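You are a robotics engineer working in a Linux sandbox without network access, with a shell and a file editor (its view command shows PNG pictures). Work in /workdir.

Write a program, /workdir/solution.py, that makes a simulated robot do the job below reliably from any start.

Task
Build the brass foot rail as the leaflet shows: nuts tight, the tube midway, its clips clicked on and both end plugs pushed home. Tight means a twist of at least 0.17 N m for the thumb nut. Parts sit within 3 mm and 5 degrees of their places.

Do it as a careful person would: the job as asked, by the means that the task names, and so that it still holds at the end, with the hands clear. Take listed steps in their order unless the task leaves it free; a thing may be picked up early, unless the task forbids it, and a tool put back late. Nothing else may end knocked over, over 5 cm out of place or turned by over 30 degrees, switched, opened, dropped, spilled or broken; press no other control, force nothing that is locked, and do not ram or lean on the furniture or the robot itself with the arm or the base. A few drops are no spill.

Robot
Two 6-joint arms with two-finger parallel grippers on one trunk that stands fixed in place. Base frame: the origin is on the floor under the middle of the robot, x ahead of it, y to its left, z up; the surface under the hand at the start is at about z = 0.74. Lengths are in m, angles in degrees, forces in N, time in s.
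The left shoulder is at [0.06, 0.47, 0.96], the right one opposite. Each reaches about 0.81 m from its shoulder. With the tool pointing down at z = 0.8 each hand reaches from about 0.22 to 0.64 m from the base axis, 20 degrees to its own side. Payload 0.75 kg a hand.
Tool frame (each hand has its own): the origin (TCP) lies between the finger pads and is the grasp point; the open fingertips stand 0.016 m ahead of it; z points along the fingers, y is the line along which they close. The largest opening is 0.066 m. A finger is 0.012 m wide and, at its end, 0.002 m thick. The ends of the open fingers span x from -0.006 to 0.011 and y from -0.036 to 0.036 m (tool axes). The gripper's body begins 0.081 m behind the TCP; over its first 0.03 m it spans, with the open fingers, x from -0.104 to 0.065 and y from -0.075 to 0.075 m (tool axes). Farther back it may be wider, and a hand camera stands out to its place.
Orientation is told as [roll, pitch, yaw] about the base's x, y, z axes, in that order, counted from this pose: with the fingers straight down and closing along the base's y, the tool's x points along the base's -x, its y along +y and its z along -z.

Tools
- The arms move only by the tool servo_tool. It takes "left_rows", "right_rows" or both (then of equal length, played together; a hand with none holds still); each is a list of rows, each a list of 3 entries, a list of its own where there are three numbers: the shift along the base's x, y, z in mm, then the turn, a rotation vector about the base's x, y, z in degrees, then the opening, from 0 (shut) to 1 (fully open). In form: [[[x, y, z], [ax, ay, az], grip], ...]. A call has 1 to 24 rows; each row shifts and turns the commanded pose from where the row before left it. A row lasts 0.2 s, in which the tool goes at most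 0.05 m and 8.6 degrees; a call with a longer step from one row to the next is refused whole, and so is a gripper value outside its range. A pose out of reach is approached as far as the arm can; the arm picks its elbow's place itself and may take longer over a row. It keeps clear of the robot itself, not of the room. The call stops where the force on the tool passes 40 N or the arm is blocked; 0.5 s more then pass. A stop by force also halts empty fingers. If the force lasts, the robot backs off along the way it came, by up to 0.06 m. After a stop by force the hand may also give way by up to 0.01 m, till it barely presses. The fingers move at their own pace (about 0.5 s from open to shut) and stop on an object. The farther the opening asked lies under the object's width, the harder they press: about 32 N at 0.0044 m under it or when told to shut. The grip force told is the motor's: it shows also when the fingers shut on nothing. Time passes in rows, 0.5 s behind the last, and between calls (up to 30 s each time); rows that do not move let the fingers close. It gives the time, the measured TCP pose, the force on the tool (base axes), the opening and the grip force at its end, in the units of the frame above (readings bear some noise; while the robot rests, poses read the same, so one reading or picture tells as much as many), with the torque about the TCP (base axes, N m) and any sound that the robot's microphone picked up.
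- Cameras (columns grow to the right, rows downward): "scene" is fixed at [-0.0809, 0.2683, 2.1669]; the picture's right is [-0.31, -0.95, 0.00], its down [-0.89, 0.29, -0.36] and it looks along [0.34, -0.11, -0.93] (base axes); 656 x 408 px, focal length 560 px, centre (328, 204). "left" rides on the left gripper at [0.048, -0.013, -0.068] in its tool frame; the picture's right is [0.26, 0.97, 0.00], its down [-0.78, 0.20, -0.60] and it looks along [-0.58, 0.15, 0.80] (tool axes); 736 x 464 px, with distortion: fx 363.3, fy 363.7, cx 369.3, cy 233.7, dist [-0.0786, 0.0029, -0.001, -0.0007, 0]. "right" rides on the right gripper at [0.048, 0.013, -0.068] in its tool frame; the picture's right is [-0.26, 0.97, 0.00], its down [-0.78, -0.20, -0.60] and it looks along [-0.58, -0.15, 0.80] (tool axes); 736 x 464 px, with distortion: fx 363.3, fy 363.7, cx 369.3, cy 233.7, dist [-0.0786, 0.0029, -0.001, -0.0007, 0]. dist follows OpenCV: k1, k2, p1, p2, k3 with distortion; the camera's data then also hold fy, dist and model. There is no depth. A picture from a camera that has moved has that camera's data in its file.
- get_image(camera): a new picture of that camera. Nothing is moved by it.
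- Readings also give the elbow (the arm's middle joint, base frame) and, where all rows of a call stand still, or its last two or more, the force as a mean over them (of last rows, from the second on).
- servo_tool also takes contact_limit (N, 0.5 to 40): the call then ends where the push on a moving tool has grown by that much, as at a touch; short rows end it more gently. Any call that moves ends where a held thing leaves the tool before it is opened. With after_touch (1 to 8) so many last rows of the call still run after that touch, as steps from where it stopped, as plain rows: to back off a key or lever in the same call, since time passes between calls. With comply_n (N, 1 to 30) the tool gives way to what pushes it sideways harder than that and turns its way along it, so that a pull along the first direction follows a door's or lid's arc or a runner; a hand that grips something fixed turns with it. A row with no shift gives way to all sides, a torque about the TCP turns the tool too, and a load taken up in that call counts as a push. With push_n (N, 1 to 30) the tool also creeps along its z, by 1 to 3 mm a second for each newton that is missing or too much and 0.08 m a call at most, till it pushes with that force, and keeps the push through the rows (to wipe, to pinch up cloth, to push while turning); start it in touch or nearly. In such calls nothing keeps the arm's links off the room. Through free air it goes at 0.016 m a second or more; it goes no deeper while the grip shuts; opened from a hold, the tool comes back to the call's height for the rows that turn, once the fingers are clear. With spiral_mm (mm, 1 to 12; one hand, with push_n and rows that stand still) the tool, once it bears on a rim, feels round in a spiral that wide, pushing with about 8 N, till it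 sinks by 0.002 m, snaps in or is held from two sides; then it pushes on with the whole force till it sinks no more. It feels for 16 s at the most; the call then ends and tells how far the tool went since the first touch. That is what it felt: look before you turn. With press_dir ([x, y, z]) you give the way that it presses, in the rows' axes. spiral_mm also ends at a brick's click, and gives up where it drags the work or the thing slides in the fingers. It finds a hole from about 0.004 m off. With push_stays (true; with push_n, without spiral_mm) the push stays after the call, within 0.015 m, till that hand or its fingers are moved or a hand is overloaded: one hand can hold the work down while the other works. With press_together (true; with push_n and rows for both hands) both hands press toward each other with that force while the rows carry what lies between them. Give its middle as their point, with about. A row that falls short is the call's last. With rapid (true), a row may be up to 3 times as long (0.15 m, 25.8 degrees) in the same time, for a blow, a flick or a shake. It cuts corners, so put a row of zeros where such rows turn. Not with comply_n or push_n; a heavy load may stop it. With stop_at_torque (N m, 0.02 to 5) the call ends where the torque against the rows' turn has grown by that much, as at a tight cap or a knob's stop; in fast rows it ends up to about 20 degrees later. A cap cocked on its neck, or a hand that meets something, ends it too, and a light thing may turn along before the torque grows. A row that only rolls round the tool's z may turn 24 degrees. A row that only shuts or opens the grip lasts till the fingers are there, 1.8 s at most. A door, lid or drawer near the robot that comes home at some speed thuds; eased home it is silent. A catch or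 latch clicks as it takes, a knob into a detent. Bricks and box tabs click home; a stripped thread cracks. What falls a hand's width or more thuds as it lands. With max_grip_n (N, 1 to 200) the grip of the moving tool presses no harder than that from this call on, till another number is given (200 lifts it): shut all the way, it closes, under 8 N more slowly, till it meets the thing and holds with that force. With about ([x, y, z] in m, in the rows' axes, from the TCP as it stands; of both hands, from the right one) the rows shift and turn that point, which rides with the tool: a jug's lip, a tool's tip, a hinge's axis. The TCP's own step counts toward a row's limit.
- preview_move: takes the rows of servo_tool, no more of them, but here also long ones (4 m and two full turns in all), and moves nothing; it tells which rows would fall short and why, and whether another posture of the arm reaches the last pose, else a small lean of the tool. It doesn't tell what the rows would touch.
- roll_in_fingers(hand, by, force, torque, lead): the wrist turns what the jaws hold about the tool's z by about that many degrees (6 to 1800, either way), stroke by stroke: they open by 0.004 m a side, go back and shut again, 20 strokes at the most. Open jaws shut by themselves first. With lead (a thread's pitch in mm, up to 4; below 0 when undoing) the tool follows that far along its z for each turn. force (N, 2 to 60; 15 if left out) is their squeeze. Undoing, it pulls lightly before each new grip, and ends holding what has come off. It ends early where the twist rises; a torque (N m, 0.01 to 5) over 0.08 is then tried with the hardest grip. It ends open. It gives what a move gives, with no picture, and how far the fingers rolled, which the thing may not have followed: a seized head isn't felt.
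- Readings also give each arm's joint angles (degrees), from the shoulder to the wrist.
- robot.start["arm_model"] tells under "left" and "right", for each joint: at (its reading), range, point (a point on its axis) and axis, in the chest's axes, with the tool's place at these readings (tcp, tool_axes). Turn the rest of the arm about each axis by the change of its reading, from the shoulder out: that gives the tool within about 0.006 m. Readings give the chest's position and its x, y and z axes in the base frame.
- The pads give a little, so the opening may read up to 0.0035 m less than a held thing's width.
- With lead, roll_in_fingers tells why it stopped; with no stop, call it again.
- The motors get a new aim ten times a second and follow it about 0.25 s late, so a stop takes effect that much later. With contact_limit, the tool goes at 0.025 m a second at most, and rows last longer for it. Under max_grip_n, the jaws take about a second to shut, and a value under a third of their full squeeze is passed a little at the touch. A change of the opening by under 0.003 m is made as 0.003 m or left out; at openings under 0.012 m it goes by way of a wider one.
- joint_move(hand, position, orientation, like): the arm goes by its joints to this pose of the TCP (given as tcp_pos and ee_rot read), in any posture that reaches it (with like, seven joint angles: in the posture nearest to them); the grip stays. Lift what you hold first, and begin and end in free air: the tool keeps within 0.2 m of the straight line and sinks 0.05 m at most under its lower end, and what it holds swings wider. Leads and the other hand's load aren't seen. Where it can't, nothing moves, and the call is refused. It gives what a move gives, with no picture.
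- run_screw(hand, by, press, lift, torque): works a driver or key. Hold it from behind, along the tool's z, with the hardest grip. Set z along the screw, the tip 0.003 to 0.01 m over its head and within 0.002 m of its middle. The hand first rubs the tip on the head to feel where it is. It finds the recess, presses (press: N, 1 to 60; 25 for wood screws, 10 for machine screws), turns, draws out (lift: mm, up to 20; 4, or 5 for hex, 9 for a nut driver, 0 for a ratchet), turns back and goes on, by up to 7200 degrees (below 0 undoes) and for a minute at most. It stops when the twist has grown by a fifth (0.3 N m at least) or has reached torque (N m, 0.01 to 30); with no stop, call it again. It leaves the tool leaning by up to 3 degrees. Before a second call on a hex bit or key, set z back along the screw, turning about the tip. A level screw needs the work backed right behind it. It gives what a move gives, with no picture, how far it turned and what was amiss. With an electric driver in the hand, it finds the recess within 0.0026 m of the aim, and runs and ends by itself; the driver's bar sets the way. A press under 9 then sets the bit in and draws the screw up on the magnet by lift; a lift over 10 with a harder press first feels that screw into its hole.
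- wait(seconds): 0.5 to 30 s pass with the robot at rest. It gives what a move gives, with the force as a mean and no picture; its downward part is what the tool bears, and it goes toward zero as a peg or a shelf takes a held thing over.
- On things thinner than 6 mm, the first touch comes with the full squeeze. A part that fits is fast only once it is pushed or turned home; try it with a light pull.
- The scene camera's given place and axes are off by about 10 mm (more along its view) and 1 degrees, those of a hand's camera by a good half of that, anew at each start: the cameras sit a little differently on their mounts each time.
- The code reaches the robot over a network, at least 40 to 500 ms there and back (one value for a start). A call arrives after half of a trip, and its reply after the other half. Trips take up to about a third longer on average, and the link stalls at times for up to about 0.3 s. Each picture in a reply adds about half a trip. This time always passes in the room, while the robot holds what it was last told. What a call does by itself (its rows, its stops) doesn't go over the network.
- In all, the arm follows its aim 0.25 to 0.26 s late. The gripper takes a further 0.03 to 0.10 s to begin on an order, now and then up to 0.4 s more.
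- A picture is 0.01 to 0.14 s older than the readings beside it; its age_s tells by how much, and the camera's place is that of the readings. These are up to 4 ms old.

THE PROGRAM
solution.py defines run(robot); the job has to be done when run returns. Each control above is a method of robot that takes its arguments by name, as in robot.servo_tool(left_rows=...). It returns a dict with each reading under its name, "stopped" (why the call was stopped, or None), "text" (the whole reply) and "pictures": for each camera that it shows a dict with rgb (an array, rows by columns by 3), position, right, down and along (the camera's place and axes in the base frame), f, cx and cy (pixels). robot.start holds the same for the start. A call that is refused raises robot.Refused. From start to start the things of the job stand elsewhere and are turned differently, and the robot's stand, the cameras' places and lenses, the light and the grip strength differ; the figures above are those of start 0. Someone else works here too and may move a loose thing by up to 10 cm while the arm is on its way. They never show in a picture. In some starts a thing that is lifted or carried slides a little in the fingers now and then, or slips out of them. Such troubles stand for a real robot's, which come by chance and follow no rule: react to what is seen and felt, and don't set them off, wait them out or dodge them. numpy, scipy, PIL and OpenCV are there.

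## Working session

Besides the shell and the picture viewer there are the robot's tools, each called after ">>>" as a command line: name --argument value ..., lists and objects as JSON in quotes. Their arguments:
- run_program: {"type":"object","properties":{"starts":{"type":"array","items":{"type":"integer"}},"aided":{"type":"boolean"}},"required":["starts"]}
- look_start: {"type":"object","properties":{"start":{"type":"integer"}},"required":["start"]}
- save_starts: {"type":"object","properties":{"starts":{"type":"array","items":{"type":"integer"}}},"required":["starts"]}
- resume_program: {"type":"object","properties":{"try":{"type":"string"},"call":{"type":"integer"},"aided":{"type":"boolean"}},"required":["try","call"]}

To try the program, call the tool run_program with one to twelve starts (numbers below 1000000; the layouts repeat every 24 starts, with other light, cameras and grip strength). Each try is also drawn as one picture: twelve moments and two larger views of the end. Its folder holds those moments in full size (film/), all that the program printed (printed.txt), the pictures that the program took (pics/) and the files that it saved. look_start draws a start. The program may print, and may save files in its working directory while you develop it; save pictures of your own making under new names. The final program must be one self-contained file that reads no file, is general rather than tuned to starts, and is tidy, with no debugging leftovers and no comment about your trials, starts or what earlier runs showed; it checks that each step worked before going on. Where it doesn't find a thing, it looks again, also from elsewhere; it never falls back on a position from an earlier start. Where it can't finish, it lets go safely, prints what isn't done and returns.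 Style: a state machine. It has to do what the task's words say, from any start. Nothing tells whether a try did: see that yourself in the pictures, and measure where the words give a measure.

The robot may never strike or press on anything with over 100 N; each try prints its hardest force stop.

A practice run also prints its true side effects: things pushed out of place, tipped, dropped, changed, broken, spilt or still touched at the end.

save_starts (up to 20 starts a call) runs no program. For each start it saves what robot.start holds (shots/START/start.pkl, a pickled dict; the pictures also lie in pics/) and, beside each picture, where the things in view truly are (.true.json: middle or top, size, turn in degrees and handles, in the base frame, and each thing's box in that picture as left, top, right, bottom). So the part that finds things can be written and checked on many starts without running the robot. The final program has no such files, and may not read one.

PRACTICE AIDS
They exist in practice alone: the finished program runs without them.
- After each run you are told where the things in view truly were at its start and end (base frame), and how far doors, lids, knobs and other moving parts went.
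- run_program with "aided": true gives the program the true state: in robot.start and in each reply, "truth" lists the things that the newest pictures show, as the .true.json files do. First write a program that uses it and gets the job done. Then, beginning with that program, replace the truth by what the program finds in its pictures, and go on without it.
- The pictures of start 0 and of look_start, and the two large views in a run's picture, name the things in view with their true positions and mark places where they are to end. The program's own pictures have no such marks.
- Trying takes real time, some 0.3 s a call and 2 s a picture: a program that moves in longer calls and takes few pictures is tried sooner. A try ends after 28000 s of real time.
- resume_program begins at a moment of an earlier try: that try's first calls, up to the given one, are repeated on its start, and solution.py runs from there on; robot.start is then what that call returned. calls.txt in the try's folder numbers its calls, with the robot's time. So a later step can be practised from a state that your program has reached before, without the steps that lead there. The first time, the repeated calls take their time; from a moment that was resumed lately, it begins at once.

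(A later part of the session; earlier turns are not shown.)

```bash
cd /workdir; ls; wc -l src/*.py
```

```text
dev
pics
runs
shots
solution.py
src
start0
v
    80 src/00_head.py
   121 src/10_shapes.py
    81 src/12_kit.py
   113 src/20_picture.py
   246 src/30_model.py
   172 src/35_find.py
    53 src/40_kin.py
   144 src/45_arm.py
    75 src/47_room.py
   269 src/50_rig.py
   271 src/52_survey.py
   324 src/55_plan.py
   244 src/60_carry.py
   119 src/70_nuts.py
   195 src/80_tube.py
   174 src/90_job.py
  2681 total
```

```bash
cd /workdir; cat src/00_head.py src/10_shapes.py src/12_kit.py src/35_find.py
```

```text
"""Builds the brass foot rail: blocks, brackets, nuts, tube, clips, plugs.

All lengths are in metres and all angles in radians unless a name says otherwise.
Poses are 4 x 4 matrices. Every part's frame has its origin in the middle of its
underside as it first stands on the table.
"""
import functools
import itertools

import cv2
import numpy as np
from scipy.optimize import linprog
from scipy.spatial.transform import Rotation

MM = 1e-3
DEG = np.pi / 180
TABLE_Z = 0.74
HANDS = ("left", "right")
EX, EY, EZ = np.eye(3)
TOOL_DOWN = np.diag([-1.0, 1.0, -1.0])


# ---------------------------------------------------------------- poses

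def norm(v):
    return float(np.linalg.norm(v))


def unit(v):
    return v / np.maximum(np.linalg.norm(v, axis=-1, keepdims=True), 1e-12)


def turn(vector):
    return cv2.Rodrigues(np.asarray(vector, float))[0]


def turn_of(R):
    return Rotation.from_matrix(R).as_rotvec()


def pose(p=(0, 0, 0), R=None):
    T = np.eye(4)
    T[:3, 3] = p
    if R is not None:
        T[:3, :3] = R
    return T


def flat_pose(x, y, z, yaw):
    return pose((x, y, z), turn(EZ * yaw))


def inv(T):
    return pose(-T[:3, :3].T @ T[:3, 3], T[:3, :3].T)


def carry(T, points):
    return np.asarray(points, float) @ T[:3, :3].T + T[:3, 3]


def shifted(T, shift):
    return pose(T[:3, 3] + shift, T[:3, :3])


def gap(A, B):
    """The shift and the turn, in the outer frame, that take pose A to pose B."""
    return np.r_[B[:3, 3] - A[:3, 3], turn_of(B[:3, :3] @ A[:3, :3].T)]


def moved(T, step):
    return pose(T[:3, 3] + step[:3], turn(step[3:]) @ T[:3, :3])


def yaw_of(T):
    return float(np.arctan2(T[1, 0], T[0, 0]))


def angle_between(a, b):
    return float(np.arccos(np.clip(unit(a) @ unit(b), -1, 1)))


# ---------------------------------------------------------------- shapes

TABLE, WALNUT, OAK, BRASS, STEEL, BLACK, PAPER, NOT_BLACK, ANY = range(9)


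def loft(sections, caps=True):
    """The outward faces of a solid swept through equally long closed outlines."""
    s = np.asarray(sections, float)
    n = s.shape[1]
    faces = [np.array([a[j], a[(j + 1) % n], b[(j + 1) % n], b[j]])
             for a, b in zip(s, s[1:]) for j in range(n)]
    if caps:
        faces += [s[0][::-1], s[-1]]
    volume = sum(np.linalg.det(f[[0, i, i + 1]]) for f in faces for i in range(1, len(f) - 1))
    return faces if volume > 0 else [f[::-1] for f in faces]


def box(x, y, z):
    return loft([[(x[0], y[0], level), (x[1], y[0], level), (x[1], y[1], level), (x[0], y[1], level)] for level in z])


def lathe(profile, at=(0, 0, 0), axis="z", span=(0, 360), sides=32):
    """A closed (radius, height) profile swept round an axis."""
    r, h = np.asarray(profile, float).T
    order = [0, 1, 2] if axis == "z" else [2, 0, 1]
    sections = [np.c_[r * np.cos(a), r * np.sin(a), h][:, order] + at
                for a in np.linspace(span[0] * DEG, span[1] * DEG, sides + 1)]
    return loft(sections, caps=span[1] - span[0] < 360)


def ring(inner, outer, low, high, **where):
    return lathe([(inner, low), (outer, low), (outer, high), (inner, high)], **where)


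def hole(radius, x, z):
    return ring(0, radius, z - 0.02, z + 0.02, at=(x, 0, 0), sides=20), ANY


def thin_out(points, cell):
    return points[np.unique(points // cell, axis=0, return_index=True)[1]]


def solid_round(corners):
    """Middle and half size of the box round some corners, and its axis if a cylinder holds them too."""
    middle, half = (corners.max(0) + corners.min(0)) / 2, np.ptp(corners, axis=0) / 2
    for axis in (2, 0):
        if np.hypot(*np.delete(corners - middle, axis, 1).T).max() < 1.02 * np.delete(half, axis).min():
            return middle, half, axis
    return middle, half, None


class Shape:
    """A mesh, given in millimetres, with sample points along all its edges."""

    def __init__(self, pieces, step=1.01, exact_above=-np.inf):
        triangles, stuff, samples = [], [], []
        for faces, material in pieces:
            edges = {}
            for face in faces:
                area = np.cross(face, np.roll(face, -1, 0)).sum(0)
                if norm(area) < 1e-6:
                    continue
                for i in range(1, len(face) - 1):
                    if norm(np.cross(face[i] - face[0], face[i + 1] - face[0])) > 1e-6:
                        triangles.append(face[[0, i, i + 1]])
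                        stuff.append(material)
                for a, b in zip(face, np.roll(face, -1, 0)):
                    key = tuple(sorted([tuple(a.round(4)), tuple(b.round(4))]))
                    edges.setdefault(key, []).append(unit(area))
            for (a, b), normals in edges.items():
                a, b = np.array(a), np.array(b)
                if len(normals) != 2 or norm(b - a) < 0.3 or normals[0] @ normals[1] > 0.9999:
                    continue
                count = max(1, round(norm(b - a) / step))
                samples += [np.r_[(a + (b - a) * (i + 0.5) / count) * MM, unit(b - a),
                                  normals[0], normals[1], material] for i in range(count)]
        self.triangles = np.array(triangles) * MM
        self.stuff, self.material = np.array(stuff), pieces[0][1]
        samples = np.array(samples)
        self.points, self.tangents, self.side_a, self.side_b = np.split(samples[:, :12], 4, 1)
        self.point_stuff = samples[:, 12].astype(int)
        self.sharp = (self.side_a * self.side_b).sum(1) < 0.75
        self.exact = self.points[:, 2] > exact_above * MM
        self.corners = np.unique(self.triangles.reshape(-1, 3).round(6), axis=0)
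        self.low, self.high = self.corners.min(0), self.corners.max(0)
        self.middle = (self.low + self.high) / 2
        self.radius = norm(self.high - self.low) / 2
        self.solids = [solid_round(np.vstack(faces) * MM) for faces, _ in pieces if np.ptp(np.vstack(faces)[:, 2]) > 0.1]
        self.hull = thin_out(np.r_[self.corners, self.points], 5 * MM)

    def distance(self, points):
        """How far points in the shape's frame are from the boxes and cylinders round its pieces."""
        least = np.full(len(points), np.inf)
        for middle, half, axis in self.solids:
            out = np.abs(points - middle) - half
            if axis is not None:
                across = [i for i in range(3) if i != axis]
                out = np.c_[out[:, axis], np.hypot(*(points - middle)[:, across].T) - half[across[0]]]
            least = np.minimum(least, np.sqrt((np.maximum(out, 0) ** 2).sum(1)) + np.minimum(out.max(1), 0))
        return least

    def cast(self, origin, rays):
        """Distance to the first face along each unit ray, and that face's material."""
        depth, stuff = np.full(len(rays), np.inf), np.full(len(rays), ANY)
        to_middle = self.middle - origin
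        near = np.flatnonzero(to_middle @ to_middle - (rays @ to_middle) ** 2 < self.radius ** 2)
        a, b, c = np.moveaxis(self.triangles - origin, 1, 0)
        normal = np.cross(b - a, c - a)
        front = np.flatnonzero((normal * a).sum(1) < 0)
        if len(near) and len(front):
            a, b, c, normal = a[front], b[front], c[front], normal[front]
            d = rays[near]
            i, j = np.nonzero((d @ np.cross(a, b).T <= 0) & (d @ np.cross(b, c).T <= 0)
                              & (d @ np.cross(c, a).T <= 0))
            t = (normal[j] * a[j]).sum(1) / (normal[j] * d[i]).sum(1)
            order = np.argsort(-t)
            depth[near[i[order]]] = t[order]
            stuff[near[i[order]]] = self.stuff[front[j[order]]]
        return depth, stuff


BOTH = (-1, 1)


def board_shape():
    stud = [(0, 19.9), (2.85, 19.9), (2.85, 58.4), (2.15, 59.7), (0, 59.7)]
    return Shape([(box((-229.8, 229.8), (-54.8, 54.8), (0, 19.9)), WALNUT)]
                 + [(lathe(stud, at=(x, 0, 0), sides=16), STEEL) for x in (-185, -85, 85, 185)]
                 + [(box((-12, 12), (s * 54.8, s * 77), (0, 1.5)), STEEL) for s in BOTH], step=1.51)


def block_shape():
    return Shape([(box((-70, 70), (-24.9, 24.9), (0, 18.1)), OAK)] + [hole(3.7, s * 50, 18.1) for s in BOTH])


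def bracket_shape():
    post = [(0, 4.7), (16, 4.7), (10.6, 8.5), (10.6, 29.6), (0, 29.6)]
    return Shape([(box((-64, 64), (-19.9, 19.9), (0, 4.7)), BRASS), (lathe(post, sides=24), BRASS),
                  (ring(19.4, 24.4, -11.8, 11.8, at=(0, 0, 52), axis="x", span=(180, 360), sides=16), BRASS)]
                 + [(box((s * 8.2, s * 11.8), (t * 23.4, t * 27.7), (41.5, 51.9)), BRASS) for s in BOTH for t in BOTH]
                 + [hole(3.6, s * 50, 4.7) for s in BOTH])


def nut_shape():
    """Its knurled wall mirrors what is round it, so only its faces have a colour of their own."""
    wall = [(0, 0.02), (10.85, 0.02), (11.1, 1.5), (11.1, 10.5), (10.85, 11.98), (0, 11.98)]
    return Shape([(ring(0, 10.85, z, z + 0.02, sides=24), STEEL) for z in (11.98, 0)]
                 + [(lathe(wall, sides=24), ANY), hole(3.5, 0, 12), hole(3.5, 0, 0)])


def tube_shape():
    return Shape([(ring(16.5, 19, -220, 220, at=(0, 0, 19), axis="x", sides=48), BRASS)], step=3.01)


def clip_shape():
    return Shape([(ring(19.7, 24.6, -11.8, 11.8, at=(0, 0, 9.7), axis="x", span=(0, 180), sides=16), BRASS)]
                 + [(box((-7.3, 7.3), (s * 23.4, s * 28), (0, 17.4)), BRASS) for s in BOTH])


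def plug_shape():
    dome = [(19 * np.cos(a), 35.2 + 9.8 * np.sin(a)) for a in np.linspace(0, np.pi / 2, 7)]
    return Shape([(lathe([(0, 0), (14.15, 0), (15.6, 3), (15.6, 26.7), (19, 26.7)] + dome), BRASS)])


def finger_shape(side):
    cuts = [(15.2, -1.05, 8.95, 8.95, 1.16, -0.27, -0.27), (-18.8, -12.4, 15.4, 16, 15.7, 2.7, 3.4),
            (-45, -25, 30, 30, 22, 4, 4), (-62, -25, 32, 32, 24, 4, 4)]
    sections = [[(back, side * pad_back, z), (pad_front, side * pad, z), (front, side * outer, z), (back, side * outer, z)]
                for z, back, pad_front, front, outer, pad_back, pad in cuts]
    return Shape([(loft(sections), BLACK)], exact_above=-17)


def leaflet_shape():
    """The leaning leaflet; the hands also keep out of the room behind it, where its prop stands."""
    shape = Shape([(loft([[(x, 96, 0), (x, -37, 265), (x, -38, 265), (x, 95, 0)] for x in (-210, 210)]), PAPER)], step=5.01)
    shape.solids = [(np.array([0, -z / 4, z + 5]) * MM, np.array([210, 96 - z / 4, 5]) * MM, None) for z in range(0, 265, 10)]
    shape.low[1] = -0.096
    return shape


def tube_rests_shape():
    return Shape([(box((s * 125, s * 155), (-32, 32), (0, 22)), OAK) for s in BOTH], step=5.01)


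def trunk_shape():
    """The slab that carries the arms, from the chest."""
    return Shape([(box((-300, 184), (-640, 640), (-260, -121)), BLACK)], step=100)


SHAPES = {"board": board_shape(), "block": block_shape(), "bracket": bracket_shape(), "nut": nut_shape(),
          "tube": tube_shape(), "clip": clip_shape(), "plug": plug_shape(), "leaflet": leaflet_shape(),
          "tube rests": tube_rests_shape(), "trunk": trunk_shape(), "finger+": finger_shape(1), "finger-": finger_shape(-1)}
KIT = {"block": 2, "bracket": 2, "nut": 4, "tube": 1, "clip": 2, "plug": 2}
ROUND = ("nut", "plug")
TWO_FACED = ("nut", "block")
WEIGHT = {"block": 0.9, "bracket": 2.8, "nut": 0.3, "tube": 3.6, "clip": 0.7, "plug": 2.4}

# Heights over the table, and places along the board and the tube.
BOARD_TOP, BLOCK_Z, BRACKET_Z, PLATE_Z, THREAD_Z, STUD_TOP, AXIS_Z = np.array([20, 22.3, 40.7, 45.4, 52, 60, 92.6]) * MM
PAIR_X, STUD_X = 0.135, (-0.185, -0.085, 0.085, 0.185)
TUBE_HALF, TUBE_RADIUS, SPIGOT, PLUG_HEIGHT, CLIP_AXIS, CLIP_TOP = np.array([220, 19, 26.7, 45, 9.7, 34.3]) * MM

# ---------------------------------------------------------------- finding parts

LEVELS = (0, BLOCK_Z, PLATE_Z)


def lying(kind, tip=(0, 0, 0), rise=0.0):
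    """The pose of a part that lies on the table, tipped over by a turn given in degrees."""
    R = turn(np.array(tip) * DEG)
    return pose((0, 0, TABLE_Z + rise - (SHAPES[kind].corners @ R.T)[:, 2].min()), R)


def silhouette(picture, shape, T, scale):
    """The mask of a shape at pose T, scaled, and the picture's pixel at the mask's corner."""
    pixels = picture.project(carry(inv(picture.camera.T) @ T, shape.triangles.reshape(-1, 3))).clip(-2000, 3000)
    corner = pixels.min(0) - 5 / scale
    mask = np.zeros(np.ceil((pixels.max(0) - corner) * scale + 6).astype(int)[::-1], np.uint8)
    corners = np.round((pixels - corner) * scale * 16).astype(np.int32).reshape(-1, 3, 2)
    a, b = corners[:, 1] - corners[:, 0], corners[:, 2] - corners[:, 0]
    for triangle in corners[a[:, 0] * b[:, 1] < a[:, 1] * b[:, 0]]:
        cv2.fillConvexPoly(mask, triangle, 1, cv2.LINE_8, 4)
    return mask, corner


def patch(size):
    return cv2.getStructuringElement(cv2.MORPH_ELLIPSE, (size, size))


def on_plane(picture, pixels, z):
    T = picture.camera.T
    rays = picture.rays(pixels) @ T[:3, :3].T
    return T[:3, 3] + rays * ((z - T[2, 3]) / np.minimum(rays[:, 2], -1e-3))[:, None]


def match_shape(picture, shape, rest, yaws, pixel, reach, evidence, seen):
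    """The pose near a pixel at which the shape, lying as at rest, covers the evidence best."""
    middle = carry(rest, shape.middle)
    spot = on_plane(picture, [pixel], middle[2])[0]
    distance = norm(spot - picture.camera.p)
    span = 2 * shape.radius * picture.focal[0] / distance
    if not 4 < span < 1200:
        return 0.0, rest
    scale = min(1.0, max(48, 24 * shape.radius / np.sort(shape.high - shape.low)[1]) / span)
    half = int((0.8 * span + reach) * scale) + 12
    corner = np.asarray(pixel) - half / scale
    warp = np.array([[scale, 0, -corner[0] * scale], [0, scale, -corner[1] * scale]])
    blur = max(1, int(1 / scale))
    evidence, seen = (cv2.warpAffine(cv2.blur(m, (blur, blur)), warp, (2 * half, 2 * half))
                      for m in (evidence * seen, seen))
    best = 0.0, rest
    for yaw in yaws:
        T = flat_pose(spot[0], spot[1], 0, yaw) @ shifted(rest, (-middle[0], -middle[1], 0))
        inner, origin = silhouette(picture, shape, T, scale)
        if max(inner.shape) >= 2 * half:
            continue
        border = (cv2.dilate(inner, np.ones((7, 7), np.uint8)) - inner).astype(np.float32)
        inner = cv2.blur(inner.astype(np.float32), (3, 3)) * inner
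        inner = np.clip(2 * inner - 1, 0, 1)
        hit, known, spill = (cv2.matchTemplate(a, b, cv2.TM_CCORR)
                             for a, b in ((evidence, inner), (seen, inner), (evidence, border)))
        score = hit / (0.75 * known + 0.25 * inner.sum() + spill * (0.6 * inner.sum() / border.sum() + 0.3))
        _, top, _, at = cv2.minMaxLoc(score)
        if top > best[0]:
            place = on_plane(picture, [pixel + corner + np.array(at) / scale - origin], middle[2])[0]
            best = top, shifted(T, place - spot)
    return best


class Expected:
    """What a picture should show by the present estimate, and where it shows the bare table or board."""

    CELL = 4

    def __init__(self, picture, bodies):
        self.picture = picture
        self.grid = picture.grid(self.CELL)
        T = picture.camera.T
        rays = picture.rays(self.grid) @ T[:3, :3].T
        depth, self.stuff, self.who = cast(bodies, T[:3, 3], rays)
        self.level = self.spread(T[2, 3] + rays[:, 2] * depth - TABLE_Z)
        self.bare = self.showing(TABLE, WALNUT)
        self.clear = cv2.erode(self.spread(~np.isin(self.stuff, (BLACK, PAPER))), patch(11))

    def spread(self, cells):
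        picture = self.picture
        cells = cells.reshape(picture.height // self.CELL, -1).astype(np.float32)
        return cv2.resize(cells, (picture.width, picture.height), interpolation=cv2.INTER_NEAREST)

    def showing(self, *materials):
        return cv2.erode(self.spread(np.isin(self.stuff, materials)), patch(11))

    def in_view(self, shape, T):
        """The share of a shape that is neither outside the picture nor behind the fingers or the leaflet."""
        pixels = self.picture.project(carry(inv(self.picture.camera.T) @ T, shape.hull))
        u, v = pixels[self.picture.inside(pixels, 3)].astype(int).T
        return self.clear[v, u].sum() / len(pixels)

    def presence(self, body):
        """The share of a body's pixels, those in deep shadow left out, that have its colour."""
        pixels = self.grid[(self.who == id(body)) & (self.stuff == body.shape.material)]
        lit = 1 - self.picture.shadow[tuple(pixels[:, ::-1].astype(int).T)]
        return self.picture.share(body.shape.material, pixels) @ lit / lit.sum() if lit.sum() > 5 else np.nan


def sightings(picture, expected, tips, on_parts):
    """For each patch of colour on the bare table or board (steel also on_parts), the (score, kind, pose) that may explain it."""
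    colours = picture.material * np.float32(1 / 255)
    found = []
    for materials in ((OAK, BRASS), (STEEL,)):
        ground = expected.showing(TABLE, WALNUT, OAK, BRASS) if on_parts and STEEL in materials else expected.bare
        seen = ground * (1 - 0.7 * picture.shadow * expected.spread(expected.stuff != WALNUT))
        mask = (colours[list(materials)].max(0) * ground > 0.5).astype(np.uint8)
        mask = cv2.morphologyEx(cv2.morphologyEx(mask, cv2.MORPH_CLOSE, patch(3)), cv2.MORPH_OPEN, patch(5))
        _, labels, stats, middles = cv2.connectedComponentsWithStats(mask)
        for label in range(1, len(stats)):
            (*_, width, height, area), middle = stats[label], middles[label]
            level = np.percentile(expected.level[labels == label], 20)
            rise = min(LEVELS, key=lambda z: abs(z - level))
            area *= (norm(on_plane(picture, [middle], TABLE_Z + rise + 0.015)[0] - picture.camera.p) / picture.focal[0]) ** 2
            options = []
            for kind, tip in tips:
                shape = SHAPES[kind]
                sides = np.sort(shape.high - shape.low)
                if shape.material in materials and 0.25 * sides[0] * sides[2] < area < 8 * sides[1] * sides[2]:
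                    yaws = np.arange(0, 360 if any(tip) else 1 if kind in ROUND else 180, min(20, 0.7 / shape.radius))
                    score, T = match_shape(picture, shape, lying(kind, tip, rise), yaws * DEG, middle, max(width, height) / 3,
                                           colours[shape.material], seen)
                    options.append((score - 0.03 * any(tip), kind, T))
            found.append(sorted(options, key=lambda option: -option[0]))
    return sorted(filter(None, found), key=lambda options: -options[0][0])


def let_down(props, shape, T):
    """The pose in which a shape comes to rest on the table and the props, when let down from over pose T."""
    middle = carry(T, shape.middle)
    steps = np.arange(-shape.radius, shape.radius, 3 * MM)
    spots = np.array([(x, y, 0) for x in steps for y in steps])
    under = shape.cast(carry(inv(T), middle - EZ * 2), unit(spots + EZ * 2) @ T[:3, :3])[0] - np.linalg.norm(spots + EZ * 2, axis=1)
    spots, under = spots[under < np.inf], under[under < np.inf]
    over = np.linalg.norm(spots - EZ * 2, axis=1) - cast(props, middle + EZ * 2, unit(spots - EZ * 2))[0]
    if np.ptp(over) < MM:
        return shifted(T, EZ * (over - under).max())
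    rise, along_x, along_y = linprog([1, 0, 0], -np.c_[np.ones(len(spots)), spots[:, :2]], under - over,
                                     bounds=[(None, None), (-0.6, 0.6), (-0.6, 0.6)]).x
    return pose(middle + EZ * rise, turn(np.arctan([along_y, -along_x, 0]))) @ pose(-middle) @ T


def propped(picture, props, shape, T):
    """Poses that look much like T in a picture, but in which a shape lies at another level or leans on the props."""
    middle = carry(T, shape.middle)
    ray = (picture.camera.p - middle) / (picture.camera.p - middle)[2]
    level = shifted(T, ray * (TABLE_Z - carry(T, shape.corners)[:, 2].min()))
    poses = [shifted(level, ray * rise) for rise in LEVELS]
    for rise in (0.01, 0.025, 0.04, 0.055, 0.075):
        rest = let_down(props, shape, shifted(level, ray * rise))
        away = carry(rest, shape.middle) - middle
        if norm(ray * away[2] - away) < 0.008:
            poses.append(shifted(rest, ray * away[2] - away))
    return poses


@functools.lru_cache
def likenesses(kind):
    """The turns that leave a part looking as it was."""
    flips = [np.eye(4), pose(EZ * SHAPES[kind].high[2], turn(EX * np.pi))] if kind in TWO_FACED else [np.eye(4)]
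    return [pose(R=turn(EZ * a * DEG)) @ flip for a in range(0, 360, 15 if kind in ROUND else 180) for flip in flips]


def apart(kind, A, B):
    """How far a part at pose A is, at the most, from looking as it does at pose B."""
    points = SHAPES[kind].corners[::7]
    return min(np.linalg.norm(carry(A @ like, points) - carry(B, points), axis=1).max() for like in likenesses(kind))
```

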